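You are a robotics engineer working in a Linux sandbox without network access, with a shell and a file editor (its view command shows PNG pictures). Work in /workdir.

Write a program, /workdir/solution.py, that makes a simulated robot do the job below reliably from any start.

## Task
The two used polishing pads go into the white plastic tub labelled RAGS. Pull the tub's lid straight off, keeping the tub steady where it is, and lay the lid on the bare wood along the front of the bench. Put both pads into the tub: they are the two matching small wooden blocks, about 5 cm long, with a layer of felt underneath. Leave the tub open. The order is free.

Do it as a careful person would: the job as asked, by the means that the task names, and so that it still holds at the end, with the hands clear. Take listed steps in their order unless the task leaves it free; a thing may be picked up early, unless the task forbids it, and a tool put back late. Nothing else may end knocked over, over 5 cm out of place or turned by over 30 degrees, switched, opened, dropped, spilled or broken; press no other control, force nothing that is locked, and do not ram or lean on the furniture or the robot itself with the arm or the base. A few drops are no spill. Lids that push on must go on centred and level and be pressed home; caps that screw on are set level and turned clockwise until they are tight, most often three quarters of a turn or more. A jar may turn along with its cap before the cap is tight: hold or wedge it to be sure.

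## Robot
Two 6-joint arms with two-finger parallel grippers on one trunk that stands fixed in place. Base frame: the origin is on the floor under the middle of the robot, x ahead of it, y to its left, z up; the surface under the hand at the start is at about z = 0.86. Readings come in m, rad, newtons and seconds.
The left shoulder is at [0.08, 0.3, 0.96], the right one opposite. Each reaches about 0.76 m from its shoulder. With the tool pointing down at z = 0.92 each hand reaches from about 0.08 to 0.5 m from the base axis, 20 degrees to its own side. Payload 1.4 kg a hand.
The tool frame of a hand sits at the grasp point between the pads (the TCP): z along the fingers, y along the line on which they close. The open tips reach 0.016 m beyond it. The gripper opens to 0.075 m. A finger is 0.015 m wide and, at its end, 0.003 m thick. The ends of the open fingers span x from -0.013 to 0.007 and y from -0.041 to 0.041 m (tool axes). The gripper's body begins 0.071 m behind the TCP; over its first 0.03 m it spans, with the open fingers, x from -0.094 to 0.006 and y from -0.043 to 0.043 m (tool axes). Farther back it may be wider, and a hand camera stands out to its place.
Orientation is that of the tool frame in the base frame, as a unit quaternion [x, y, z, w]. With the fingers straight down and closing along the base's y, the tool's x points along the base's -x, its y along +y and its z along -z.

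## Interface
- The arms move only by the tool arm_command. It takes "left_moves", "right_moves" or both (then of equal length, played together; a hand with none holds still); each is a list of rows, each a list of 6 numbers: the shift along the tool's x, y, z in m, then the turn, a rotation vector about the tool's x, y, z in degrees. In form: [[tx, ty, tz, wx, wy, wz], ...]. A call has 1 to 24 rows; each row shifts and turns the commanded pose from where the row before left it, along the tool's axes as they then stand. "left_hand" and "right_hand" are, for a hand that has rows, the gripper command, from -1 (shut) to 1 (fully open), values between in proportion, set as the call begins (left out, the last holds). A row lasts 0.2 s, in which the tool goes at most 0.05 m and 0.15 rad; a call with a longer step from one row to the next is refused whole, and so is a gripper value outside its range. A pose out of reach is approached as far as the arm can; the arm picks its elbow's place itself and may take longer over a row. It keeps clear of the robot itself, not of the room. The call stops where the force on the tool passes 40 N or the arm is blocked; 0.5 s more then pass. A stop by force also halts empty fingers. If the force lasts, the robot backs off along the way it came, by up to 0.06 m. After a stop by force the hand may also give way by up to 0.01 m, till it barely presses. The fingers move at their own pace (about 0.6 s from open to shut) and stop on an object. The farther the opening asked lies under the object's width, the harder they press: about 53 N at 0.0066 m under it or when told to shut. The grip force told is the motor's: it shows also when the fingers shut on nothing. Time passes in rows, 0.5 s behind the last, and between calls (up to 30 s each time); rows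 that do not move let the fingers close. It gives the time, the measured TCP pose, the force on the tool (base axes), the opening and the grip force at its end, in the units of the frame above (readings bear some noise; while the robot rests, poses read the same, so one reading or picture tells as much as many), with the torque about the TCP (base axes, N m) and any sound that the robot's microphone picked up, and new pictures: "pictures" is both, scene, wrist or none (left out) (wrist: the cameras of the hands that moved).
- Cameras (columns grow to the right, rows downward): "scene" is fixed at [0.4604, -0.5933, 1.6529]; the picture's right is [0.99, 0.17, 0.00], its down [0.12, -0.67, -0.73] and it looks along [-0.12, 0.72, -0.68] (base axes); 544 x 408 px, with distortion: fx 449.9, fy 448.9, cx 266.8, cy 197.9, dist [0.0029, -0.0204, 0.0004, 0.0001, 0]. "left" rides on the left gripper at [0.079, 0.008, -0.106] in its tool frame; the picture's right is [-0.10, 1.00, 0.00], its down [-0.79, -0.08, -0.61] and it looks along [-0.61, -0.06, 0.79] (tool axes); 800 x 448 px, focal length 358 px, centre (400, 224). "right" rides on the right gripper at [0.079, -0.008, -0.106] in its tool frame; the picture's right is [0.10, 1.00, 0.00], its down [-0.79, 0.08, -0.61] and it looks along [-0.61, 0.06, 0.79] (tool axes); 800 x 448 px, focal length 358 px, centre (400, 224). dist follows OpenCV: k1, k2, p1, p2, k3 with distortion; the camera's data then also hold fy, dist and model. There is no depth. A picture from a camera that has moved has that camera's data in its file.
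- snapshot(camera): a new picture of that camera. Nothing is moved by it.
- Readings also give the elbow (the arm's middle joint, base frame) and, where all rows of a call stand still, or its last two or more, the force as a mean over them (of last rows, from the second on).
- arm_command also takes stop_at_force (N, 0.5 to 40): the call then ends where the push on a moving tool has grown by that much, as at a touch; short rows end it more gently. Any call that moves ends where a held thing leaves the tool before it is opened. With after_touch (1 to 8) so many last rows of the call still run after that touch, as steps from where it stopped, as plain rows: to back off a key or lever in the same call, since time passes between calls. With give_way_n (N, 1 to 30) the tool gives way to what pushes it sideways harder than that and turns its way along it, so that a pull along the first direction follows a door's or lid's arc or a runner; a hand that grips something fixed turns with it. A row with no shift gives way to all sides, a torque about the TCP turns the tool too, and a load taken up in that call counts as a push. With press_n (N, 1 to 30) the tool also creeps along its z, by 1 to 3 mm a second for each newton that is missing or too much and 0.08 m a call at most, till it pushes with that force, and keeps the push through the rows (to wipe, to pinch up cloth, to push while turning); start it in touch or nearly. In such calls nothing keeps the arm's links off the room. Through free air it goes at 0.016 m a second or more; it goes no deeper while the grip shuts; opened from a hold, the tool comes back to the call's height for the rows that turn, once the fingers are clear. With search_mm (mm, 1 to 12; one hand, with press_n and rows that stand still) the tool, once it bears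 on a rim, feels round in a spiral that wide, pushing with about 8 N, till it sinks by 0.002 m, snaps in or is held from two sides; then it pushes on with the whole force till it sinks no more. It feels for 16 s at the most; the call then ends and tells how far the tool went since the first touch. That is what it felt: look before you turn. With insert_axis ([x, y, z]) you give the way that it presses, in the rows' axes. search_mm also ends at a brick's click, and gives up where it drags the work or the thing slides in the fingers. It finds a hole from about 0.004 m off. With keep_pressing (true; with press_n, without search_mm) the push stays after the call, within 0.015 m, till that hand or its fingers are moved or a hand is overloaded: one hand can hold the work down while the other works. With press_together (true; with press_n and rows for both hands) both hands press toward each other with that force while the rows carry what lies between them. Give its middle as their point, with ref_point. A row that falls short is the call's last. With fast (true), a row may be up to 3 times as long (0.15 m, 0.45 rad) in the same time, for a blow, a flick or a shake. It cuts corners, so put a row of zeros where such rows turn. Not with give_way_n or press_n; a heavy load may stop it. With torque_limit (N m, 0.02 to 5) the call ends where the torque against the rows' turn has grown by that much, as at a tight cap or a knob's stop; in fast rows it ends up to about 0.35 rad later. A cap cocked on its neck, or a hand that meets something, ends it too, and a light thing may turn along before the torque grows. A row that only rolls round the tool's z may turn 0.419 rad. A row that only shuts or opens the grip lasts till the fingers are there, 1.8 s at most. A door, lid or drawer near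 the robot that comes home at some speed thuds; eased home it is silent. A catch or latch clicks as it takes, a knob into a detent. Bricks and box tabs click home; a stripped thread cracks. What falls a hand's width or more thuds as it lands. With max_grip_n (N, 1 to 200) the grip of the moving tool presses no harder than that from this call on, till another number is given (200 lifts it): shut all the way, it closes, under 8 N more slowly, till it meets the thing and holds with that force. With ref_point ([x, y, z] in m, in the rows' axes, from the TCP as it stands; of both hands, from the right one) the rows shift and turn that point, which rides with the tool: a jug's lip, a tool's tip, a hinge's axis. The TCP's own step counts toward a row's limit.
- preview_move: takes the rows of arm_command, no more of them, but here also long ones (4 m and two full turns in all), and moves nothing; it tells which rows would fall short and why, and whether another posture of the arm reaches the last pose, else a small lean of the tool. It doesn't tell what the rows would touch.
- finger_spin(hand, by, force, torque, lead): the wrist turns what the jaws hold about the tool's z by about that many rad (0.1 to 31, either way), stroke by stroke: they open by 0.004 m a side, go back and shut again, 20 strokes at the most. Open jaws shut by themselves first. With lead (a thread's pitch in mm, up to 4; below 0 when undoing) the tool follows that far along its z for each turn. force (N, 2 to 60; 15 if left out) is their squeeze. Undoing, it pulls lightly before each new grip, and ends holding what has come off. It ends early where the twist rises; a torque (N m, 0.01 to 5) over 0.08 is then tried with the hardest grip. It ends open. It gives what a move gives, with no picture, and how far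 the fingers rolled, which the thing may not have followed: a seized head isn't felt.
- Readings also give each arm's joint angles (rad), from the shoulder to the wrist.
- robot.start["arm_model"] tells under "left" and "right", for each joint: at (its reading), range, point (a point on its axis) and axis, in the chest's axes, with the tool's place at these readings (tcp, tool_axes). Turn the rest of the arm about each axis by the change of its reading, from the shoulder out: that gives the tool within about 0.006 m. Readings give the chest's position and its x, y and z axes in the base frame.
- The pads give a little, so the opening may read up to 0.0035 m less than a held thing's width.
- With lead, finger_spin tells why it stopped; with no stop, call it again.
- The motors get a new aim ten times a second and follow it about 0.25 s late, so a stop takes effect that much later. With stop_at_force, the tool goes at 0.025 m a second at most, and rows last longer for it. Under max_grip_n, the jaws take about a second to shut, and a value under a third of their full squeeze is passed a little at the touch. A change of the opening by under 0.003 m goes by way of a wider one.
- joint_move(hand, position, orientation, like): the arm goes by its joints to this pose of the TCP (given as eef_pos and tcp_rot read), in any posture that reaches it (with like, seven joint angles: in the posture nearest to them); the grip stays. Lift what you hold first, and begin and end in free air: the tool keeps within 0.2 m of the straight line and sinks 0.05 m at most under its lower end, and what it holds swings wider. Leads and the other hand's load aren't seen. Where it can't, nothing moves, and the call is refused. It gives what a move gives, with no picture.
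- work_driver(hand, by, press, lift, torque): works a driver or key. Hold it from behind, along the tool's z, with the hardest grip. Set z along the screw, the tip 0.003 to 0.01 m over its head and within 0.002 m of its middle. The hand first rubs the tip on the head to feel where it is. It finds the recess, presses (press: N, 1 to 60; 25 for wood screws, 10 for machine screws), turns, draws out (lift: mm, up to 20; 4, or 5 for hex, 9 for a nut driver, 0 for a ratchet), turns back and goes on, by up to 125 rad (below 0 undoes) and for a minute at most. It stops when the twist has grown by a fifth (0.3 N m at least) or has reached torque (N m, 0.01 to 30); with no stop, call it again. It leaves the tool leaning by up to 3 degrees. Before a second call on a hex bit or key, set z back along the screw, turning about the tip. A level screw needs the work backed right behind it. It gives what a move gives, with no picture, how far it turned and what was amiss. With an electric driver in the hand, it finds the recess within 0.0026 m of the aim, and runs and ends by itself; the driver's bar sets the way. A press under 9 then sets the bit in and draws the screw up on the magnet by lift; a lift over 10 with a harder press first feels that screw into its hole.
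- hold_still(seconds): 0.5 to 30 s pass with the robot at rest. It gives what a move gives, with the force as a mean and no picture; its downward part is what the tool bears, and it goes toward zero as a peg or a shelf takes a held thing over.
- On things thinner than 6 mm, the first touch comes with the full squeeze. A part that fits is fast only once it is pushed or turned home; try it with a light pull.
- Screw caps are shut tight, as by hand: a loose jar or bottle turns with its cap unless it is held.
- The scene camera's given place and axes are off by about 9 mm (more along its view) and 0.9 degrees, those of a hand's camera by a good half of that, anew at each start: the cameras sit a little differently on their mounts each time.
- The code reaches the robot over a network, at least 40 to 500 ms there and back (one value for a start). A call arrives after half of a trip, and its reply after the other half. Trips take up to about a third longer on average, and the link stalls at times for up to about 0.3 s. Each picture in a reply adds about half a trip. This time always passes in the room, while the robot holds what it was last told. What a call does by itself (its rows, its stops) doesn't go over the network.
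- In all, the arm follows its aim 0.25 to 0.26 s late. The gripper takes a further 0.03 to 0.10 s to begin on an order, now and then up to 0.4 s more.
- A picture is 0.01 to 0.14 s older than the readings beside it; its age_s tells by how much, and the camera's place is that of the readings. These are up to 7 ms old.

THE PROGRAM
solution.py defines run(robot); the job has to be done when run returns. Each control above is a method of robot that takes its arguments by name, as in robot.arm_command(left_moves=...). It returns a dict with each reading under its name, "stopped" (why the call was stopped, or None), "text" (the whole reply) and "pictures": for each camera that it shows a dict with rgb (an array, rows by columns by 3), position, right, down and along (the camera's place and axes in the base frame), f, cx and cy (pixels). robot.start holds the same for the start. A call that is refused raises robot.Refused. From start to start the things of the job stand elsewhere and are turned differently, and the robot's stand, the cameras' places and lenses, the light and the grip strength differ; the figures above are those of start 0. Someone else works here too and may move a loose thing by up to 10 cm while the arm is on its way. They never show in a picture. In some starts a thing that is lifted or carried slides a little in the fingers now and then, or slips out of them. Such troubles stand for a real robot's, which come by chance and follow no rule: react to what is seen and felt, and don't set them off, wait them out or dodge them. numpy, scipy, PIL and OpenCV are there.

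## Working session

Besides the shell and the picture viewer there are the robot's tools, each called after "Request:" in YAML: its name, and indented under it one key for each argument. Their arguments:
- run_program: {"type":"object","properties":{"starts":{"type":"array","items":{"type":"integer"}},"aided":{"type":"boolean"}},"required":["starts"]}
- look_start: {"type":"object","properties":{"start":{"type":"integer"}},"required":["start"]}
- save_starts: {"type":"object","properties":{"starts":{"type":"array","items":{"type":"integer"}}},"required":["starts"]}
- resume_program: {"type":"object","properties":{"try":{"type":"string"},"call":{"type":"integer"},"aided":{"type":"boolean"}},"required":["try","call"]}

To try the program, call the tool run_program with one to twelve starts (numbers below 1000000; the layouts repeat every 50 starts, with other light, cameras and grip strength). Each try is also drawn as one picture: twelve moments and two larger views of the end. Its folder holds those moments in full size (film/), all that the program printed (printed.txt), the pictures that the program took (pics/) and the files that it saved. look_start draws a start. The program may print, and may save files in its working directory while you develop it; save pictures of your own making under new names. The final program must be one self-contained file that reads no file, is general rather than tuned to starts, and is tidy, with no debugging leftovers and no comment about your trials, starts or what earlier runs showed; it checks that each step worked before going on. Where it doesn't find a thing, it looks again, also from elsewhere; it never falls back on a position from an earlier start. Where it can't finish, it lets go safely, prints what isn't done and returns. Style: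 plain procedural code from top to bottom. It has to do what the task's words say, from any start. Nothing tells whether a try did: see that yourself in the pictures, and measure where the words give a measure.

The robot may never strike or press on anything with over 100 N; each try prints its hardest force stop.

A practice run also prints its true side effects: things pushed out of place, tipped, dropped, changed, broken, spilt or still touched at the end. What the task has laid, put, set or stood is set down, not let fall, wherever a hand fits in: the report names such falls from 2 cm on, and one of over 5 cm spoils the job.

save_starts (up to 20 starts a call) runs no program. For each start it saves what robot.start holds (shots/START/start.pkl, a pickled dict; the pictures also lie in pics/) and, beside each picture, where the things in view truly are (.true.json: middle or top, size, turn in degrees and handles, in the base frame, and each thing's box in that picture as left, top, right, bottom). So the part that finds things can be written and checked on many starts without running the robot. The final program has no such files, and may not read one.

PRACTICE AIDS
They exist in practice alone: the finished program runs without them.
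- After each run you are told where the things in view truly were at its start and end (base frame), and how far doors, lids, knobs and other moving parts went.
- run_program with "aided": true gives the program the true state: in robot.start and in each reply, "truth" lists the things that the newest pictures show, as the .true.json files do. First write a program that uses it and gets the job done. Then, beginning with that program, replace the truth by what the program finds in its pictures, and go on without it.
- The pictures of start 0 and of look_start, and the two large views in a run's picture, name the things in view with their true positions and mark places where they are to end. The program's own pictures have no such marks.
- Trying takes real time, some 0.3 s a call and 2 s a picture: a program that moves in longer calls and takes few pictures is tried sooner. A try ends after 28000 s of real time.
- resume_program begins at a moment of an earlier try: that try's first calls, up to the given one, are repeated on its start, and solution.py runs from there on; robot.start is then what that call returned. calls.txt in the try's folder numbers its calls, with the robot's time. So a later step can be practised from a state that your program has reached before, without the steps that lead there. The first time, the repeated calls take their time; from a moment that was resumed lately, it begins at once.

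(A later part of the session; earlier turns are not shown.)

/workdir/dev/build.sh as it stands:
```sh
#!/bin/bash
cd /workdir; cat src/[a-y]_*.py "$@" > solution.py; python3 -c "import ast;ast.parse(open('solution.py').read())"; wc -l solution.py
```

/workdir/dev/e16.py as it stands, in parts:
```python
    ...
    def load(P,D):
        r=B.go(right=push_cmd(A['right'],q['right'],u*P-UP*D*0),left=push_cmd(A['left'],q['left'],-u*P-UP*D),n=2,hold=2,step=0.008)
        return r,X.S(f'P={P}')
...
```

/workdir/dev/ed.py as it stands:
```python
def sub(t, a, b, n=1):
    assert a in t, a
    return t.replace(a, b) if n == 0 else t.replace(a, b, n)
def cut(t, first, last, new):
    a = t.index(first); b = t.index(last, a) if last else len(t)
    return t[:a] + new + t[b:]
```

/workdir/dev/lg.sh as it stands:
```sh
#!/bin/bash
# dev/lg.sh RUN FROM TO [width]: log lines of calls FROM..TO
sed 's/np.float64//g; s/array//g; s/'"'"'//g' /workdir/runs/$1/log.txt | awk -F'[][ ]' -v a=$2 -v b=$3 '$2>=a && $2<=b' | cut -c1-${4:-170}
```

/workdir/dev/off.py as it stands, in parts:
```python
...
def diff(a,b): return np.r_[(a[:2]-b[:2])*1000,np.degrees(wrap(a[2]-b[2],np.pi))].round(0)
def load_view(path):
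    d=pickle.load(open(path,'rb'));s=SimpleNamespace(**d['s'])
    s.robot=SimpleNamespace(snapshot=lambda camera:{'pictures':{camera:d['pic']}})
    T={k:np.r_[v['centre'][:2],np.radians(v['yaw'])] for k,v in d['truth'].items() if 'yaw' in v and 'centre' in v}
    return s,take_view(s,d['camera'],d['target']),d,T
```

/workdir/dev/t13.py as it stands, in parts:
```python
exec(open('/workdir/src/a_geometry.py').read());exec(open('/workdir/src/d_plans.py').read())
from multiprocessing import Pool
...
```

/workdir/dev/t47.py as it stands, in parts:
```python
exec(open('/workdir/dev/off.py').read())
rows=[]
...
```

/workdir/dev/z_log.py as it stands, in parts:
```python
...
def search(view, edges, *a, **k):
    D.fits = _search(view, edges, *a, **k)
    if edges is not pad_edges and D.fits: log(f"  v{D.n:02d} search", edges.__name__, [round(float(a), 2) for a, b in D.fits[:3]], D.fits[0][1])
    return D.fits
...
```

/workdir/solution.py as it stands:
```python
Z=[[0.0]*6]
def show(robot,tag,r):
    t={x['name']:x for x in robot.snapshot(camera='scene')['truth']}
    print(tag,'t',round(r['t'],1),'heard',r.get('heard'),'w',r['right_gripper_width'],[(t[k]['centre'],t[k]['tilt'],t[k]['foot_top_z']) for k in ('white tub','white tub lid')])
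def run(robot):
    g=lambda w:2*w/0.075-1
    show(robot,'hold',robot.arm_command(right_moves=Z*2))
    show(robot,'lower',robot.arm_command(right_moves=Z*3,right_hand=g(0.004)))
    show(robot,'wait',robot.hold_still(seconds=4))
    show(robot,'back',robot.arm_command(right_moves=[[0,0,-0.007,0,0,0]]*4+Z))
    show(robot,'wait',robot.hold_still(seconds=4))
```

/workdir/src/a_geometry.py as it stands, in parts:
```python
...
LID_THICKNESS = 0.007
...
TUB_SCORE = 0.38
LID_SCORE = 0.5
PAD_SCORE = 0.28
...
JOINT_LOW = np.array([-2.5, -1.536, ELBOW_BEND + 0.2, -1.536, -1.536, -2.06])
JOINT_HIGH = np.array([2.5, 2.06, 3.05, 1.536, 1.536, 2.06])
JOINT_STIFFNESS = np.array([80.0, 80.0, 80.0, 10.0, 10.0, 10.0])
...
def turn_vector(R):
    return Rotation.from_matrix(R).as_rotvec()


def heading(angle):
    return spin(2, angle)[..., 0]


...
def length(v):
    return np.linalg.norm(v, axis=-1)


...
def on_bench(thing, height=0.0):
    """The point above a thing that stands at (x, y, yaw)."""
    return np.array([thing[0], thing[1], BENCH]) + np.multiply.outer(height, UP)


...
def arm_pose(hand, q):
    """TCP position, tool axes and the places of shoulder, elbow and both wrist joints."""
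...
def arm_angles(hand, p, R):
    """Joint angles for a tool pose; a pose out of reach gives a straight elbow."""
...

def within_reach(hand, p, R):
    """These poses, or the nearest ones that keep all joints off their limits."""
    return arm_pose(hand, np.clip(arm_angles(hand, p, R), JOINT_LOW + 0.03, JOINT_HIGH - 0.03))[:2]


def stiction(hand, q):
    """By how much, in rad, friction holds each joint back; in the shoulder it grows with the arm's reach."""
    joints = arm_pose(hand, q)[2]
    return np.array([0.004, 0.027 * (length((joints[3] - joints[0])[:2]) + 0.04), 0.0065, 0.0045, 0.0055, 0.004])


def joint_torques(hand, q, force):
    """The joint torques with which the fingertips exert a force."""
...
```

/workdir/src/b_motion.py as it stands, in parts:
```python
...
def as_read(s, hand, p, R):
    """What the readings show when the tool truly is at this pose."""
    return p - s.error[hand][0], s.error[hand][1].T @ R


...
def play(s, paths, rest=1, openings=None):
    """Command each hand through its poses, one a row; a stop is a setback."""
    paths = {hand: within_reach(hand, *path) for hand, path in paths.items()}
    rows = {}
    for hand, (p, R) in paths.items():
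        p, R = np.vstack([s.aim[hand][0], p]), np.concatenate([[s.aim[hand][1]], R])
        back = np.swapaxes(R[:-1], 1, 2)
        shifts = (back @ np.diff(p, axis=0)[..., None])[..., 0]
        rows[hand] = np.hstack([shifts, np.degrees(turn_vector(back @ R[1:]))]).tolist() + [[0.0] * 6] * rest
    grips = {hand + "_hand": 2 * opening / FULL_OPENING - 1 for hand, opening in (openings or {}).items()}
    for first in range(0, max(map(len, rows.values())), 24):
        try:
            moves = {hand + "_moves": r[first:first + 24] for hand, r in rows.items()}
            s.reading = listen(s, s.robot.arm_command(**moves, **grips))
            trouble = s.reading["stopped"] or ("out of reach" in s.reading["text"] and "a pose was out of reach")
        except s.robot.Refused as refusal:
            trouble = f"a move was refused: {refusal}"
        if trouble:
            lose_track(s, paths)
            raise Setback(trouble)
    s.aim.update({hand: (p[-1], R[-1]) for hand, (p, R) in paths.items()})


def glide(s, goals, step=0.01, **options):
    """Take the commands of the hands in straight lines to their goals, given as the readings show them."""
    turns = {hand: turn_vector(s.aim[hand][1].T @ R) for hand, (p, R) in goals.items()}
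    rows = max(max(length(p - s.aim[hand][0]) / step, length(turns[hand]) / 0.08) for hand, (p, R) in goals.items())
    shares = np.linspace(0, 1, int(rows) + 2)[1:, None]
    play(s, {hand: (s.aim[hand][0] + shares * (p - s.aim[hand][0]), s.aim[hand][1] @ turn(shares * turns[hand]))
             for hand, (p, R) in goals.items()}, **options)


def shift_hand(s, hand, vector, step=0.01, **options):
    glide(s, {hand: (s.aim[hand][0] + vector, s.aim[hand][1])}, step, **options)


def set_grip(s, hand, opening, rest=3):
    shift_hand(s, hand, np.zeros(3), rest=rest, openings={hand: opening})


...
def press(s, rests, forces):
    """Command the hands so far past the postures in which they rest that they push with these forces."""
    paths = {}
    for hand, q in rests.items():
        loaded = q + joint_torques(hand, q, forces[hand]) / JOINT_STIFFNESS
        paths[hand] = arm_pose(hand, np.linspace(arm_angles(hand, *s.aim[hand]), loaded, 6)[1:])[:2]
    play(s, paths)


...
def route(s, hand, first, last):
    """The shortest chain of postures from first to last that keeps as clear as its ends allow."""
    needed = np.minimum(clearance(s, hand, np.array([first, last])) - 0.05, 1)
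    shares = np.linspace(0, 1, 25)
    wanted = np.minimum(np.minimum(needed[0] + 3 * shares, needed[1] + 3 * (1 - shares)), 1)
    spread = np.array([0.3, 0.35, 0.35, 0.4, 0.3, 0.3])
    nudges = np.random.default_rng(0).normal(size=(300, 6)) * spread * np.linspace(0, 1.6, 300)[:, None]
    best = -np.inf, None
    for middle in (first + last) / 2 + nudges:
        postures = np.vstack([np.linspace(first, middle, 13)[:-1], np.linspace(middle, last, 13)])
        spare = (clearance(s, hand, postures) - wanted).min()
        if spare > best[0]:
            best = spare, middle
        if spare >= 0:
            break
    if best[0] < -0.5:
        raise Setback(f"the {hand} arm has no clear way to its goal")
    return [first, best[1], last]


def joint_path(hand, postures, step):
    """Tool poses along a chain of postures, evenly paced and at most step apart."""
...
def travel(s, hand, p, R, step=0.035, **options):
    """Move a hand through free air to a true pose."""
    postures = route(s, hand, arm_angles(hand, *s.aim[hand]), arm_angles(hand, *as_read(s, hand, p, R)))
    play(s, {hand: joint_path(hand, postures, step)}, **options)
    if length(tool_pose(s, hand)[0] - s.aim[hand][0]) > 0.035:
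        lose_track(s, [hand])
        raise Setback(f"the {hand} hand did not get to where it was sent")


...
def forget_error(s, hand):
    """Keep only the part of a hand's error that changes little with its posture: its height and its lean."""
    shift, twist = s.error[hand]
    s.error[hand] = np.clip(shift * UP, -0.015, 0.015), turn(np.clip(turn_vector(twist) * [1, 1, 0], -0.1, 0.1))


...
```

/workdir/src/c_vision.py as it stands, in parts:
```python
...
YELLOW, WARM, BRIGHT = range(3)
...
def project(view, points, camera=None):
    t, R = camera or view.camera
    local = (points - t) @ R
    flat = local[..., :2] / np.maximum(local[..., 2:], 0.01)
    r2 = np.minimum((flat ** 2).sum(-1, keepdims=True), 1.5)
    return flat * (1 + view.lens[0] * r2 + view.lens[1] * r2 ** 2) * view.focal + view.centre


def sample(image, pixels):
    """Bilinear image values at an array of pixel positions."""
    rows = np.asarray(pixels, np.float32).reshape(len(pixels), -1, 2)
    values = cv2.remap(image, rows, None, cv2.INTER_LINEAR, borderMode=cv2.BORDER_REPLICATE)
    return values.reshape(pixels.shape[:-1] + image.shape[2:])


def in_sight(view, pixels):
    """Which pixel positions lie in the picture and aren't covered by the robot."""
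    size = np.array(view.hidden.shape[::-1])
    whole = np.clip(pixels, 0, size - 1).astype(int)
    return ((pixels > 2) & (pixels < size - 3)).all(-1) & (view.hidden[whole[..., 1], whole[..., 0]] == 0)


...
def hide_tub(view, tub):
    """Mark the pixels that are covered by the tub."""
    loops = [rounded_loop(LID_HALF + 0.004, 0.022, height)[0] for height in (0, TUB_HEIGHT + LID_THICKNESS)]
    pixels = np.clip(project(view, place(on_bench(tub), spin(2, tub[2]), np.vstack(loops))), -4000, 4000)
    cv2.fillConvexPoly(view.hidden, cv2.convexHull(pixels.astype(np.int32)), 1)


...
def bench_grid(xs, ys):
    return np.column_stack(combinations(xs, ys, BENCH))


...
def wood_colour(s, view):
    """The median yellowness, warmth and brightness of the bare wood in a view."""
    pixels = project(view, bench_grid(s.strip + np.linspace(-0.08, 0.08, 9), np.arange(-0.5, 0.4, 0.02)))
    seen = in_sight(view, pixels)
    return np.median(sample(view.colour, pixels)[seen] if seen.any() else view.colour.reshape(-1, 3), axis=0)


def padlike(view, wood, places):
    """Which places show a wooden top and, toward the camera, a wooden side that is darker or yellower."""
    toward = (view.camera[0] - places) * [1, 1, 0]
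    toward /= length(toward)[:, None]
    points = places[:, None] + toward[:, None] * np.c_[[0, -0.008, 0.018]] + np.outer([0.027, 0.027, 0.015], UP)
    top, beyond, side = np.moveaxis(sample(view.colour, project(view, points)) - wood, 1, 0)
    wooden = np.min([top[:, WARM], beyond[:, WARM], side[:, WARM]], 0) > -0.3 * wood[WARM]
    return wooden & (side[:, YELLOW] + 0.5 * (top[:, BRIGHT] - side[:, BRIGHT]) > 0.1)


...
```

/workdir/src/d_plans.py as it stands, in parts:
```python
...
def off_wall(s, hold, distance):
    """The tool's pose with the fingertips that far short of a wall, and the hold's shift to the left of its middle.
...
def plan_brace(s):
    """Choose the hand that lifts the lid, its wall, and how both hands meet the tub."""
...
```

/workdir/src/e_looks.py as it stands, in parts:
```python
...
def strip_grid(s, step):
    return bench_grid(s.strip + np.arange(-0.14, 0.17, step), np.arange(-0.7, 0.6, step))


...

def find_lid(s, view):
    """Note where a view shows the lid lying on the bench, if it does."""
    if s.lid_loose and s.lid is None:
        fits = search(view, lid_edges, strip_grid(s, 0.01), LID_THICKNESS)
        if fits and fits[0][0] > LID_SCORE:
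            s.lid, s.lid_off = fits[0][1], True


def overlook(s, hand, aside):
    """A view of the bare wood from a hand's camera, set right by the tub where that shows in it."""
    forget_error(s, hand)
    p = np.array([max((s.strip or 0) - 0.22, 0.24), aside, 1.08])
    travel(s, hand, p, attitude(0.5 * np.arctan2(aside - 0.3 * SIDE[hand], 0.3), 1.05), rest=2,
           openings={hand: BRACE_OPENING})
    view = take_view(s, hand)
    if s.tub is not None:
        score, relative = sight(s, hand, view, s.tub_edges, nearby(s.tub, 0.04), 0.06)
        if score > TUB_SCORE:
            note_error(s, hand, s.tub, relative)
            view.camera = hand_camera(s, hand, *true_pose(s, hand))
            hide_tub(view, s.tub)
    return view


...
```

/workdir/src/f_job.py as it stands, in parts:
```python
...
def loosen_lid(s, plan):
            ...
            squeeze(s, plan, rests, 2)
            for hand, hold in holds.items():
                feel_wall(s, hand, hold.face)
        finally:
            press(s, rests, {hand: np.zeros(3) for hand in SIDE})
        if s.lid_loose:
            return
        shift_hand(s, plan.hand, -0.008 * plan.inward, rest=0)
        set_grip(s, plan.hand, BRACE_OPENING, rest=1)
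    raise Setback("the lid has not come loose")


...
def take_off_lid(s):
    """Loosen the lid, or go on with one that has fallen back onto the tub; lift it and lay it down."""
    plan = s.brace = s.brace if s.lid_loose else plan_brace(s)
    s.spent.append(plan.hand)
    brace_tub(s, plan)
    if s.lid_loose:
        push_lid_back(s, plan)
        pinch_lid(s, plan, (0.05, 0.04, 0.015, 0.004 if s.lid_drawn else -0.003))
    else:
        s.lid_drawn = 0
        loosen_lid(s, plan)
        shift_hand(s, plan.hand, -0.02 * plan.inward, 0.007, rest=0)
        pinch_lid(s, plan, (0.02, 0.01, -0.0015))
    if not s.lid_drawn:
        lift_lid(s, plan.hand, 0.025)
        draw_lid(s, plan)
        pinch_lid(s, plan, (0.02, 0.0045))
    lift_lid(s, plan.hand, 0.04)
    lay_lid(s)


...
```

```bash
cd /workdir; cat > dev/t48.py <<'E'
exec(open('/workdir/dev/off.py').read())
s0=SimpleNamespace(**pickle.load(open('runs/046_start5/s7_brace_tub.pkl','rb'))[0]); s0.spent=[]
P=plan_brace(s0)
s=SimpleNamespace(**pickle.load(open('runs/046_start5/s54_brace_tub.pkl','rb'))[0])
hand='right'; forget_error(s,hand); print(s.error[hand][0],turn_vector(s.error[hand][1]))
p,R=off_wall(s,P.holds[hand],STAND_OFF)
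post=route(s,hand,arm_angles(hand,*s.aim[hand]),arm_angles(hand,*as_read(s,hand,p,R))); print(np.array(post))
p,R=joint_path(hand,post,0.035); p2,R2=within_reach(hand,p,R)
print(arm_angles(hand,p,R)[-5:]); print(length(np.diff(p2,axis=0))); print(length(turn_vector(np.swapaxes(R2[:-1],1,2)@R2[1:])))
print(length(turn_vector(np.swapaxes(R[:-1],1,2)@R[1:])))
E
python3 dev/t48.py
cat > dev/t49.py <<'E'
exec(open('/workdir/dev/off.py').read())
for f in sorted(glob.glob('runs/04[45]*/v*.pkl')+glob.glob('runs/038*/v*.pkl')):
    d=pickle.load(open(f,'rb'))
    L=d['truth'].get('white tub lid')
    if not L or L['centre'][2]>0.87 or d['stage'] not in('look_for_tub','look_over_bench'): continue
    try: s,v,d,T=load_view(f)
    except Exception as e: continue
    px=project(v,on_bench(T['white tub lid'],0.007)+bench_grid([-.02,0,.02],[-.02,0,.02])*[1,1,0])
    ok=in_sight(v,px)
    if ok.all():
        w=wood_colour(s,v);c=np.median(sample(v.colour,px),0); print(f[5:],d['camera'],w,c,round(c[1]/w[1],2),round(c[2]-w[2],2))
E
python3 dev/t49.py | awk 'NR%2==0' | head -40
```

```text
[-0.    -0.    -0.012] [-0.07   0.041  0.   ]
[[-0.711 -0.482  1.888  1.133 -0.188 -0.127]
 [-0.25   0.113  1.959 -0.234 -0.719  0.912]
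 [ 0.211  0.707  2.03  -1.601 -1.25   1.95 ]]
[[ 0.051  0.5    2.005 -1.125 -1.065  1.589]
 [ 0.091  0.552  2.011 -1.244 -1.112  1.679]
 [ 0.131  0.604  2.017 -1.363 -1.158  1.77 ]
 [ 0.171  0.655  2.024 -1.482 -1.204  1.86 ]
 [ 0.211  0.707  2.03  -1.601 -1.25   1.95 ]]
[0.034 0.034 0.033 0.032 0.03  0.029 0.028 0.027 0.026 0.026 0.025 0.025 0.024 0.024 0.024 0.025 0.025 0.025 0.026 0.027 0.027 0.029]
[0.099 0.099 0.099 0.1   0.1   0.101 0.101 0.101 0.102 0.102 0.102 0.103 0.103 0.103 0.103 0.103 0.102 0.102 0.101 0.1   0.099 0.152]
[0.099 0.099 0.099 0.1   0.1   0.101 0.101 0.101 0.102 0.102 0.102 0.103 0.103 0.103 0.103 0.103 0.102 0.102 0.101 0.1   0.099 0.098]
038_start10/v09.pkl right [0.379 0.708 4.745] [0.489 0.868 4.812] 1.23 0.07
038_start10/v14.pkl right [0.38  0.708 4.768] [0.486 0.863 4.841] 1.22 0.07
038_start10/v22.pkl right [0.378 0.707 4.81 ] [0.486 0.867 4.878] 1.23 0.07
038_start11/v09.pkl right [0.406 0.769 4.337] [-0.017  0.005  5.032] 0.01 0.7
038_start11/v14.pkl right [0.402 0.768 4.228] [-0.017  0.006  4.921] 0.01 0.69
038_start11/v19.pkl right [0.398 0.761 4.305] [-0.02   0.013  4.995] 0.02 0.69
038_start15/v09.pkl right [0.357 0.646 4.98 ] [0.497 0.861 4.828] 1.33 -0.15
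038_start15/v14.pkl right [0.354 0.64  4.971] [0.502 0.858 4.816] 1.34 -0.16
038_start15/v19.pkl right [0.353 0.642 4.94 ] [0.505 0.868 4.77 ] 1.35 -0.17
038_start2/v09.pkl right [0.384 0.738 4.81 ] [0.467 0.865 4.865] 1.17 0.05
038_start2/v14.pkl right [0.385 0.736 4.836] [0.472 0.878 4.842] 1.19 0.01
038_start2/v18.pkl right [0.39  0.738 4.769] [0.488 0.886 4.795] 1.2 0.03
038_start2/v23.pkl right [0.382 0.731 4.837] [0.47  0.873 4.861] 1.19 0.02
038_start8/v15.pkl right [0.462 0.834 4.611] [0.028 0.068 5.166] 0.08 0.56
044_start14/v10.pkl right [0.438 0.818 4.682] [0.027 0.095 5.281] 0.12 0.6
044_start14/v22.pkl right [0.443 0.821 4.717] [0.029 0.098 5.29 ] 0.12 0.57
045_start0/v22.pkl right [0.446 0.811 4.619] [0.04  0.088 5.25 ] 0.11 0.63
045_start1/v16.pkl right [0.399 0.752 4.631] [0.531 0.96  4.676] 1.28 0.05
045_start1/v26.pkl right [0.397 0.755 4.678] [0.058 0.145 5.118] 0.19 0.44
045_start3/v10.pkl right [0.429 0.806 4.692] [0.551 0.963 4.763] 1.19 0.07
045_start3/v15.pkl right [0.426 0.806 4.73 ] [0.073 0.194 5.143] 0.24 0.41
045_start3/v18.pkl right [0.418 0.796 4.789] [0.056 0.155 5.194] 0.19 0.41
045_start3/v23.pkl right [0.418 0.796 4.804] [0.517 0.936 4.853] 1.17 0.05
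045_start4/v10.pkl right [0.458 0.868 4.553] [0.032 0.117 5.107] 0.13 0.55
045_start4/v15.pkl right [0.459 0.876 4.572] [0.034 0.122 5.205] 0.14 0.63
045_start4/v20.pkl right [0.462 0.862 4.591] [0.032 0.119 5.181] 0.14 0.59
045_start7/v10.pkl right [0.424 0.811 4.556] [-0.014  0.043  5.167] 0.05 0.61
045_start7/v15.pkl right [0.424 0.818 4.557] [-0.013  0.045  5.22 ] 0.06 0.66
045_start7/v20.pkl right [0.403 0.79  4.667] [-0.011  0.047  5.289] 0.06 0.62
```

```bash
cd /workdir; cat > /tmp/e.py <<'E'
exec(open('/workdir/dev/ed.py').read())
t=open('src/a_geometry.py').read()
t=cut(t,"def within_reach","def stiction",'''def in_range(q):
    """The nearest postures that keep all joints off their limits."""
    return np.clip(q, JOINT_LOW + 0.03, JOINT_HIGH - 0.03)


''')
open('src/a_geometry.py','w').write(t)
t=open('src/b_motion.py').read()
t=sub(t,"""    paths = {hand: within_reach(hand, *path) for hand, path in paths.items()}
""","")
t=sub(t,"""    turns = {hand: turn_vector(s.aim""","""    goals = {hand: arm_pose(hand, in_range(arm_angles(hand, *pose)))[:2] for hand, pose in goals.items()}
    turns = {hand: turn_vector(s.aim""")
t=sub(t,"loaded = q + joint_torques(hand, q, forces[hand]) / JOINT_STIFFNESS","loaded = in_range(q + joint_torques(hand, q, forces[hand]) / JOINT_STIFFNESS)")
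t=sub(t,"for middle in (first + last) / 2 + nudges:","for middle in in_range((first + last) / 2 + nudges):")
t=sub(t,"arm_angles(hand, *s.aim[hand]), arm_angles(hand, *as_read(s, hand, p, R)))","arm_angles(hand, *s.aim[hand]), in_range(arm_angles(hand, *as_read(s, hand, p, R))))")
open('src/b_motion.py','w').write(t)
t=open('src/f_job.py').read()
t=sub(t,"""        shift_hand(s, plan.hand, -0.02 * plan.inward, 0.007, rest=0)
""","""        set_grip(s, plan.hand, BRACE_OPENING, rest=1)
        shift_hand(s, plan.hand, -0.02 * plan.inward, 0.007, rest=0)
""")
open('src/f_job.py','w').write(t)
t=open('src/e_looks.py').read()
t=cut(t,"def find_lid","def overlook(",'''def find_lid(s, view):
    """Note where a view shows the lid lying on the bench, if it does."""
    if s.lid_loose and s.lid is None:
        places = strip_grid(s, 0.01)
        fits = search(view, lid_edges, places[lidlike(view, wood_colour(s, view), places)], LID_THICKNESS)
        if fits and fits[0][0] > LID_SCORE:
            s.lid, s.lid_off = fits[0][1], True


''')
open('src/e_looks.py','w').write(t)
t=open('src/c_vision.py').read()
t=sub(t,"def padlike(",'''def lidlike(view, wood, places):
    """Which places show white plastic, there and all round."""
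    points = places[:, None] + 0.025 * heading(np.arange(6) * np.pi / 3)
    colours = sample(view.colour, project(view, points))
    return ((colours[..., WARM] < 0.5 * wood[WARM]) & (colours[..., BRIGHT] > wood[BRIGHT] - 0.1)).mean(1) > 0.8


def padlike(''')
open('src/c_vision.py','w').write(t)
E
python3 /tmp/e.py; dev/build.sh dev/z_log.py
cat > dev/t49.py <<'E'
exec(open('/workdir/dev/off.py').read())
for f in sorted(glob.glob('runs/04[456]*/v*.pkl')):
    d=pickle.load(open(f,'rb'))
    L=d['truth'].get('white tub lid')
    if not L or d['stage'] not in('look_for_tub','look_over_bench'): continue
    s,v,d,T=load_view(f)
    if not s.lid_loose: continue
    hide_tub(v,s.tub)
    places=strip_grid(s,0.01); ok=lidlike(v,wood_colour(s,v),places)
    fits=search(v,lid_edges,places[ok],LID_THICKNESS)
    print(f[5:],d['camera'],L['centre'][2],ok.sum(),[(round(float(a),2),diff(b,T['white tub lid']).tolist()) for a,b in fits[:2]])
E
OMP_NUM_THREADS=1 python3 dev/t49.py
```

```text
1610 solution.py
044_start14/v09.pkl scene 0.863 155 []
044_start14/v10.pkl right 0.863 197 [(0.72, [-15.0, 30.0, 4.0]), (0.39, [16.0, 40.0, -87.0])]
044_start14/v14.pkl scene 0.863 77 []
044_start14/v16.pkl scene 0.863 150 []
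044_start14/v17.pkl right 0.863 183 [(0.72, [2.0, 18.0, 5.0]), (0.37, [-6.0, 40.0, -86.0])]
044_start14/v21.pkl scene 0.863 131 []
044_start14/v22.pkl right 0.863 189 [(0.72, [10.0, 15.0, 5.0]), (0.39, [2.0, 38.0, -86.0])]
045_start0/v15.pkl scene 0.863 120 []
045_start0/v16.pkl right 0.863 314 [(0.72, [-3.0, -4.0, 2.0]), (0.35, [37.0, -3.0, 3.0])]
045_start0/v21.pkl scene 0.863 109 []
045_start0/v22.pkl right 0.863 273 [(0.69, [1.0, 0.0, 3.0]), (0.38, [17.0, 0.0, 1.0])]
045_start0/v26.pkl scene 0.863 111 []
045_start0/v27.pkl right 0.863 283 [(0.71, [2.0, -0.0, 2.0]), (0.34, [47.0, 1.0, 1.0])]
045_start1/v15.pkl scene 0.863 156 [(0.37, [-7.0, -23.0, 89.0]), (0.25, [48.0, -17.0, 44.0])]
045_start1/v16.pkl right 0.863 43 [(0.68, [-60.0, -38.0, 1.0]), (0.38, [-41.0, -58.0, -5.0])]
045_start1/v20.pkl scene 0.863 156 [(0.35, [-7.0, -23.0, 89.0]), (0.26, [48.0, -17.0, 44.0])]
045_start1/v21.pkl right 0.863 62 [(0.71, [-29.0, -1.0, 4.0]), (0.7, [-29.0, -1.0, 4.0])]
045_start1/v25.pkl scene 0.863 155 [(0.45, [19.0, 4.0, 88.0]), (0.34, [-6.0, -23.0, 89.0])]
045_start1/v26.pkl right 0.863 60 [(0.71, [-31.0, -4.0, 4.0]), (0.23, [9.0, -4.0, 42.0])]
045_start3/v09.pkl scene 0.863 63 [(0.75, [-2.0, 3.0, -1.0]), (0.36, [11.0, 25.0, 89.0])]
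045_start3/v10.pkl right 0.863 42 [(0.56, [-60.0, -38.0, 3.0]), (0.32, [-66.0, -22.0, 4.0])]
045_start3/v14.pkl scene 0.863 63 [(0.75, [-2.0, 3.0, -1.0]), (0.35, [11.0, 25.0, 89.0])]
045_start3/v15.pkl right 0.863 55 [(0.73, [-39.0, -12.0, 4.0]), (0.48, [-43.0, -6.0, -3.0])]
045_start3/v17.pkl scene 0.863 63 [(0.75, [-2.0, 3.0, -1.0]), (0.35, [-7.0, 26.0, -2.0])]
045_start3/v18.pkl right 0.863 79 [(0.72, [-8.0, 20.0, 4.0]), (0.57, [-9.0, 23.0, 1.0])]
045_start3/v22.pkl scene 0.863 63 [(0.75, [-2.0, 3.0, -1.0]), (0.34, [-8.0, 27.0, -2.0])]
045_start3/v23.pkl right 0.863 48 [(0.61, [-53.0, -30.0, 4.0]), (0.37, [-41.0, -34.0, 2.0])]
045_start4/v09.pkl scene 0.863 117 [(0.74, [-11.0, -14.0, -0.0]), (0.39, [-20.0, -14.0, -0.0])]
045_start4/v10.pkl right 0.863 387 [(0.71, [-15.0, 9.0, 1.0]), (0.34, [30.0, 11.0, 3.0])]
045_start4/v14.pkl scene 0.863 116 [(0.75, [-11.0, -14.0, -0.0]), (0.57, [-13.0, -14.0, -0.0])]
045_start4/v15.pkl right 0.863 338 [(0.7, [3.0, 4.0, 1.0]), (0.54, [7.0, 4.0, -0.0])]
045_start4/v19.pkl scene 0.863 115 [(0.75, [-11.0, -14.0, -0.0]), (0.57, [-13.0, -14.0, -0.0])]
045_start4/v20.pkl right 0.863 373 [(0.71, [-0.0, 0.0, 1.0]), (0.33, [27.0, 2.0, 0.0])]
045_start7/v09.pkl scene 0.863 65 [(0.76, [14.0, 4.0, 0.0]), (0.43, [-5.0, 4.0, 0.0])]
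045_start7/v10.pkl right 0.863 231 [(0.66, [-15.0, 6.0, 1.0]), (0.42, [-5.0, 8.0, 1.0])]
045_start7/v14.pkl scene 0.863 65 [(0.76, [13.0, 4.0, 0.0]), (0.44, [-5.0, 4.0, 0.0])]
045_start7/v15.pkl right 0.863 198 [(0.72, [-1.0, 6.0, 0.0]), (0.4, [36.0, 6.0, -0.0])]
045_start7/v19.pkl scene 0.863 65 [(0.76, [13.0, 4.0, 0.0]), (0.42, [-5.0, 4.0, 0.0])]
045_start7/v20.pkl right 0.863 191 [(0.72, [-3.0, 4.0, 0.0]), (0.39, [29.0, 4.0, 2.0])]
046_start5/v08.pkl scene 1.014 113 [(0.48, [70.0, -134.0, -87.0]), (0.25, [37.0, -136.0, 89.0])]
046_start5/v09.pkl right 1.014 21 []
046_start5/v10.pkl right 1.014 139 [(0.27, [125.0, 30.0, 72.0]), (0.26, [128.0, 29.0, 76.0])]
046_start5/v11.pkl left 1.014 86 []
046_start5/v12.pkl left 1.014 122 []
046_start5/v13.pkl scene 1.014 113 [(0.5, [69.0, -134.0, 89.0]), (0.49, [69.0, -134.0, -87.0])]
046_start5/v14.pkl right 1.014 20 []
046_start5/v15.pkl right 1.014 128 [(0.26, [183.0, 107.0, 85.0]), (0.25, [122.0, 30.0, 73.0])]
046_start5/v16.pkl left 1.014 69 []
046_start5/v17.pkl left 1.014 139 []
046_start5/v21.pkl scene 1.014 172 []
046_start5/v23.pkl scene 1.014 114 [(0.39, [75.0, -132.0, -87.0]), (0.38, [75.0, -132.0, -87.0])]
046_start5/v25.pkl scene 1.014 114 [(0.38, [75.0, -132.0, -87.0]), (0.35, [62.0, -137.0, 86.0])]
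046_start5/v27.pkl scene 1.014 115 [(0.4, [75.0, -132.0, -87.0]), (0.28, [153.0, -155.0, 22.0])]
```

```bash
cd /workdir; sed -i 's/^LID_SCORE = 0.5$/LID_SCORE = 0.55/' src/a_geometry.py; dev/build.sh dev/z_log.py
```

```text
1610 solution.py
```

Request:
run_program:
  starts: [5]
  aided: true

```text
start 5: the program ran to its end; ended at 222 s after 116 calls; force stops 0; side effects: none; picture: runs/048_start5/film.png
truly, at the start (base frame, m): white tub middle [0.474, 0.119, 0.935], turned 94.0 degrees; bench front strip top [0.455, -0.65, 0.86], turned -90.0 degrees; felt oil pad middle [0.468, -0.272, 0.874], turned -156.0 degrees; felt wax pad middle [0.38, -0.024, 0.874], turned 99.0 degrees; white tub lid middle [0.474, 0.119, 1.014], turned 94.0 degrees; guitar bridge middle [0.645, -0.215, 0.869], turned -10.0 degrees; sanding block middle [0.665, 0.27, 0.878], turned -2.0 degrees; first new fret middle [0.617, 0.465, 0.894], slid to 0.0 (shut 0.0, open 0.002); oil dish middle [0.645, 0.18, 0.874], turned -90.0 degrees; second new fret middle [0.651, 0.465, 0.894], slid to 0.0 (shut 0.0, open 0.002); green buffing compound bar middle [0.703, -0.268, 0.871], turned -84.0 degrees; steel screw dish middle [0.645, -0.115, 0.872], turned -90.0 degrees; third new fret middle [0.683, 0.465, 0.894], slid to 0.0 (shut 0.0, open 0.002); practice fingerboard middle [0.695, 0.465, 0.875], turned -90.0 degrees; bone nut blank middle [0.685, 0.095, 0.866], turned -82.0 degrees; fret hammer middle [0.725, 0.375, 0.87], turned 0.0 degrees
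truly, at the end (base frame, m): white tub middle [0.479, 0.126, 0.935], turned 95.0 degrees; bench front strip top [0.455, -0.65, 0.86], turned -90.0 degrees; felt oil pad middle [0.474, 0.099, 0.878], turned -50.0 degrees; first new fret middle [0.617, 0.465, 0.894], slid to 0.0 (shut 0.0, open 0.002); white tub lid middle [0.474, -0.136, 0.863], turned 33.0 degrees; second new fret middle [0.651, 0.465, 0.894], slid to 0.0 (shut 0.0, open 0.002)
truly, parts that move: first new fret slides from 0 (shut) to 2 (open) mm: 0 at the start, 0 to 0 on the way, 0 at the end; second new fret slides from 0 (shut) to 2 (open) mm: 0 at the start, 0 to 0 on the way, 0 at the end; third new fret slides from 0 (shut) to 2 (open) mm: 0 at the start, 0 to 0 on the way, 0 at the end; low E tuning key turns from 0 (shut) to 360 (open) degrees: -0 at the start, -0 to -0 on the way, -0 at the end; A tuning key turns from 0 (shut) to 360 (open) degrees: -0 at the start, -0 to -0 on the way, -0 at the end; D tuning key turns from 0 (shut) to 360 (open) degrees: -0 at the start, -0 to -0 on the way, -0 at the end; high E tuning key turns from 0 (shut) to 360 (open) degrees: 0 at the start, 0 to 0 on the way, 0 at the end; B tuning key turns from 0 (shut) to 360 (open) degrees: 0 at the start, 0 to 0 on the way, 0 at the end
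Setback: the right camera does not show the pad where it was expected.
```

```bash
cd /workdir; dev/lg.sh 048_start5 26 200 200 | grep -v "press\|grasp \|release \|search"
```

```text
[26 t=48]    ! None pop
[26 t=48]   grip right 0.015 -> 0.015 0.1 true tcp [0.473 0.035 1.002]
[27 t=50]   grip right 0.022 -> 0.0219 0.1 true tcp [0.473 0.035 1.003]
[30 t=54]   after loosen_lid ite tub:[0.477, 0.122, 0.935]y94t0 tub lid:[0.477, 0.122, 1.017]y93t3 oil pad:[0.468, -0.272, 0.874]y-156t0 wax pad:[0.38, -0.024, 0.874]y99t0 w [0.0034, 0.0219]
[31 t=56]   grip right 0.004 -> 0.0041 0.0 true tcp [0.475 0.033 1.002]
[32 t=57] pinch_lid
[35 t=61]   settle 2 {right: ([ 1., -0.,  0.])}
[37 t=64]   settle 2 {right: ([ 1., -1.,  2.])}
[38 t=65]   grip right 0 -> 0.0056 54.3 true tcp [0.476 0.036 1.016]
[39 t=65]   after pinch_lid ite tub:[0.478, 0.123, 0.935]y94t0 tub lid:[0.479, 0.124, 1.017]y94t3 oil pad:[0.468, -0.272, 0.874]y-156t0 wax pad:[0.38, -0.024, 0.874]y99t0 w [0.0034, 0.0056]
[39 t=65] lift_lid right 0.025
[41 t=69]   settle 2 {right: ([ 0., -1., -1.])}
[42 t=69]   v08 sight right open_tub_edges score 0.55 h 0.176 at [0.456 0.109 1.681] vs truth [-23. -14.] 1deg dz -20.0 tilt 2.6 (0.6s)
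[43 t=69]   after lift_lid ite tub:[0.479, 0.123, 0.935]y95t0 tub lid:[0.477, 0.127, 1.039]y94t2 oil pad:[0.468, -0.272, 0.874]y-156t0 wax pad:[0.38, -0.024, 0.874]y99t0 w [0.0036, 0.0056]
[43 t=69] draw_lid
[45 t=74]   settle 1 {right: ([0., 0., 1.])}
[46 t=76]   grip right 0.026 -> 0.0257 0.1 true tcp [0.478 0.014 1.017]
[47 t=76]   after draw_lid ite tub:[0.479, 0.123, 0.935]y95t0 tub lid:[0.479, 0.105, 1.014]y95t0 oil pad:[0.468, -0.272, 0.874]y-156t0 wax pad:[0.38, -0.024, 0.874]y99t0 w [0.0036, 0.0257]
[47 t=76] pinch_lid
[49 t=79]   settle 1 {right: ([-1.,  0., -0.])}
[50 t=81]   grip right 0 -> 0.0061 54.2 true tcp [0.473 0.031 1.017]
[51 t=81]   after pinch_lid ite tub:[0.479, 0.123, 0.935]y95t0 tub lid:[0.479, 0.105, 1.015]y95t1 oil pad:[0.468, -0.272, 0.874]y-156t0 wax pad:[0.38, -0.024, 0.874]y99t0 w [0.0036, 0.0061]
[51 t=81] lift_lid right 0.04
[52 t=83]   settle 1 {right: ([ 0., -0., -3.])}
[53 t=83]   after lift_lid ite tub:[0.479, 0.123, 0.935]y95t0 tub lid:[0.479, 0.106, 1.049]y95t1 oil pad:[0.468, -0.272, 0.874]y-156t0 wax pad:[0.38, -0.024, 0.874]y99t0 w [0.0036, 0.006]
[53 t=83] lay_lid
[55 t=90]   lay at [ 0.456 -0.14   0.6  ] strip 0.456
[57 t=98]   settle 1 {right: ([ 6.,  0., 14.])}
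[58 t=100]   grip right 0.026 -> 0.026 0.2 true tcp [ 0.418 -0.168  0.929]
[62 t=106]   after lay_lid ite tub:[0.479, 0.123, 0.935]y95t0 tub lid:[0.474, -0.136, 0.863]y33t0 oil pad:[0.468, -0.272, 0.874]y-156t0 wax pad:[0.38, -0.024, 0.874]y99t0 w [0.0036, 0.026]
[62 t=106] look_for_tub
[64 t=110] look_over_bench
[66 t=114]   v10 sight right open_tub_edges score 0.58 h 0.221 at [0.491 0.122 1.604] vs truth [12. -1.] -3deg dz -10.2 tilt 6.7 (0.8s)
[66 t=114]   v10 pads 2: 0.49[-10.  -4.   0.] 0.41[-12.  -8.  -2.] 0.34[-13.  -8.  11.] 0.26[-3. -0.  1.]
[66 t=114] pick_pad
[68 t=119]   v11 pads 1: 0.45[ 1. -8. -1.] 0.36[-0. -9. -1.] 0.21[-7. 26.  7.] 0.20[20. 40. -2.]
[68 t=119]   v11 sight right pad_edges score 0.47 h 0.099 at [ 0.472 -0.278  0.379] vs truth [ 4. -6.] -2deg dz -1.1 tilt 7.9 (0.3s)
[69 t=122]   settle 1 {right: ([-2.,  2., -4.])}
[70 t=122]   v12 sight right pad_edges score 0.42 h 0.065 at [ 0.472 -0.27   0.373] vs truth [4. 2.] -3deg dz -3.3 tilt 7.8 (0.3s)
[71 t=125]   settle 1 {right: ([-2.,  0.,  1.])}
[72 t=127]   settle 1 {right: ([-1., -1., -2.])}
[73 t=129]   grip right 0 -> 0.0313 53.8 true tcp [ 0.469 -0.271  0.884]
[75 t=130]   after pick_pad ite tub:[0.479, 0.123, 0.935]y95t0 tub lid:[0.474, -0.136, 0.863]y33t0 oil pad:[0.446, -0.275, 0.912]y-156t2 wax pad:[0.38, -0.024, 0.874]y99t0 w [0.0036, 0.0313]
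[75 t=130] stow_pad
[77 t=134]   v13 sight right open_tub_edges score 0.56 h 0.199 at [0.477 0.124 1.612] vs truth [-2.  1.] -3deg dz -14.0 tilt 5.9 (0.6s)
[78 t=139]   settle 0 {right: ([-2.,  0.,  1.])}
[79 t=141]   settle 1 {right: ([ 0.,  0., -1.])}
[80 t=143]   grip right 0.044 -> 0.0442 0.0 true tcp [0.477 0.116 1.018]
[82 t=145]   after stow_pad ite tub:[0.479, 0.126, 0.935]y95t0 tub lid:[0.474, -0.136, 0.863]y33t0 oil pad:[0.475, 0.1, 0.878]y-50t0 wax pad:[0.38, -0.024, 0.874]y99t0 w [0.0036, 0.0442]
[82 t=145] look_for_tub
[84 t=150] look_over_bench
[86 t=155]   v15 sight right open_tub_edges score 0.60 h 0.220 at [0.492 0.125 1.609] vs truth [13. -1.] -3deg dz -11.4 tilt 6.5 (0.9s)
[86 t=155]   v15 pads 1: 0.44[-11.  -9.   1.] 0.26[-3. -4.  9.] 0.25[-10. -17. -75.] 0.22FALSE[ 0.51 -0.04  1.42]
[86 t=155] pick_pad
[88 t=161]   v16 pads 1: 0.38[-0. -1. -3.] 0.27[-1.  4. -2.] 0.21[-37.  10.  -4.] 0.18[ 34.  -4. -15.]
[88 t=161]   v16 sight right pad_edges score 0.41 h 0.091 at [ 0.381 -0.017  1.646] vs truth [1. 7.] -5deg dz -10.6 tilt 3.6 (0.3s)
[89 t=164]   settle 1 {right: ([4., 1., 2.])}
[90 t=164]   v17 sight right pad_edges score 0.15 h 0.066 at [ 0.391 -0.015  1.645] vs truth [-49. -17.] -7deg dz -11.2 tilt 4.4 (0.2s)
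[90 t=164]   SETBACK in pick_pad the right camera does not show the pad where it was expected
[91 t=164]   after pick_pad ite tub:[0.479, 0.126, 0.935]y95t0 tub lid:[0.474, -0.136, 0.863]y33t0 oil pad:[0.475, 0.1, 0.878]y-50t0 wax pad:[0.44, 0.002, 0.874]y101t0 w [0.0036, 0.075]
[91 t=164] look_for_tub
[93 t=170] look_over_bench
[95 t=174]   v19 sight right open_tub_edges score 0.58 h 0.219 at [0.493 0.125 1.62 ] vs truth [14. -1.] -2deg dz -10.3 tilt 6.9 (0.8s)
[95 t=174]   v19 pads 1: 0.41[-14.  -7.  -1.] 0.24FALSE[ 0.53 -0.17  0.64] 0.23FALSE[ 0.43 -0.06  2.04] 0.22FALSE[ 0.51 -0.05  1.42]
[95 t=174] pick_pad
[97 t=181]   v20 pads 1: 0.36[-0. -1. -4.] 0.27[ -8. -11.  87.] 0.20[-38.  22.  -4.] 0.19FALSE[0.4  0.02 1.69]
[97 t=181]   v20 sight right pad_edges score 0.46 h 0.093 at [0.438 0.009 1.699] vs truth [-2.  7.] -4deg dz -11.3 tilt 3.4 (0.3s)
[98 t=184]   settle 1 {right: ([4., 2., 3.])}
[99 t=184]   v21 sight right pad_edges score 0.41 h 0.061 at [0.437 0.009 1.71 ] vs truth [-3.  7.] -3deg dz -11.8 tilt 4.4 (0.3s)
[100 t=186]   settle 1 {right: ([-2.,  0.,  1.])}
[101 t=188]   settle 1 {right: ([-0.,  0., -1.])}
[102 t=190]   grip right 0 -> 0.0313 54.1 true tcp [0.437 0.005 0.881]
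[104 t=192]   after pick_pad ite tub:[0.479, 0.126, 0.935]y95t0 tub lid:[0.474, -0.136, 0.863]y33t0 oil pad:[0.475, 0.1, 0.878]y-50t0 wax pad:[0.44, -0.026, 0.899]y101t1 w [0.0036, 0.0311]
[104 t=192] stow_pad
[106 t=195]   v22 sight right open_tub_edges score 0.60 h 0.213 at [0.481 0.128 1.646] vs truth [2. 2.] -1deg dz -15.4 tilt 5.8 (0.7s)
[107 t=200]   settle 0 {right: ([-1., -2.,  1.])}
[108 t=203]   settle 1 {right: ([ 2., -0., -1.])}
[109 t=204]    ! None thud
[109 t=204]   grip right 0.044 -> 0.044 0.1 true tcp [0.482 0.121 1.016]
[111 t=206]   after stow_pad ite tub:[0.479, 0.126, 0.935]y95t0 tub lid:[0.474, -0.136, 0.863]y33t0 oil pad:[0.474, 0.099, 0.878]y-50t0 wax pad:[0.492, 0.158, 0.89]y-97t90 w [0.0036, 0.044]
[111 t=206] look_for_tub
[113 t=212] look_over_bench
[115 t=216]   v24 sight right open_tub_edges score 0.59 h 0.220 at [0.492 0.126 1.618] vs truth [13. -0.] -2deg dz -10.7 tilt 6.7 (0.9s)
[115 t=216]   v24 pads 0: 0.24FALSE[ 0.51 -0.04  1.42] 0.23FALSE[0.51 0.01 1.41] 0.22FALSE[ 0.54 -0.17  0.79] 0.20FALSE[0.52 0.01 1.42]
[116 t=222] end ite tub:[0.479, 0.126, 0.935]y95t0 tub lid:[0.474, -0.136, 0.863]y33t0 oil pad:[0.474, 0.099, 0.878]y-50t0 wax pad:[0.492, 0.158, 0.89]y-97t90
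```

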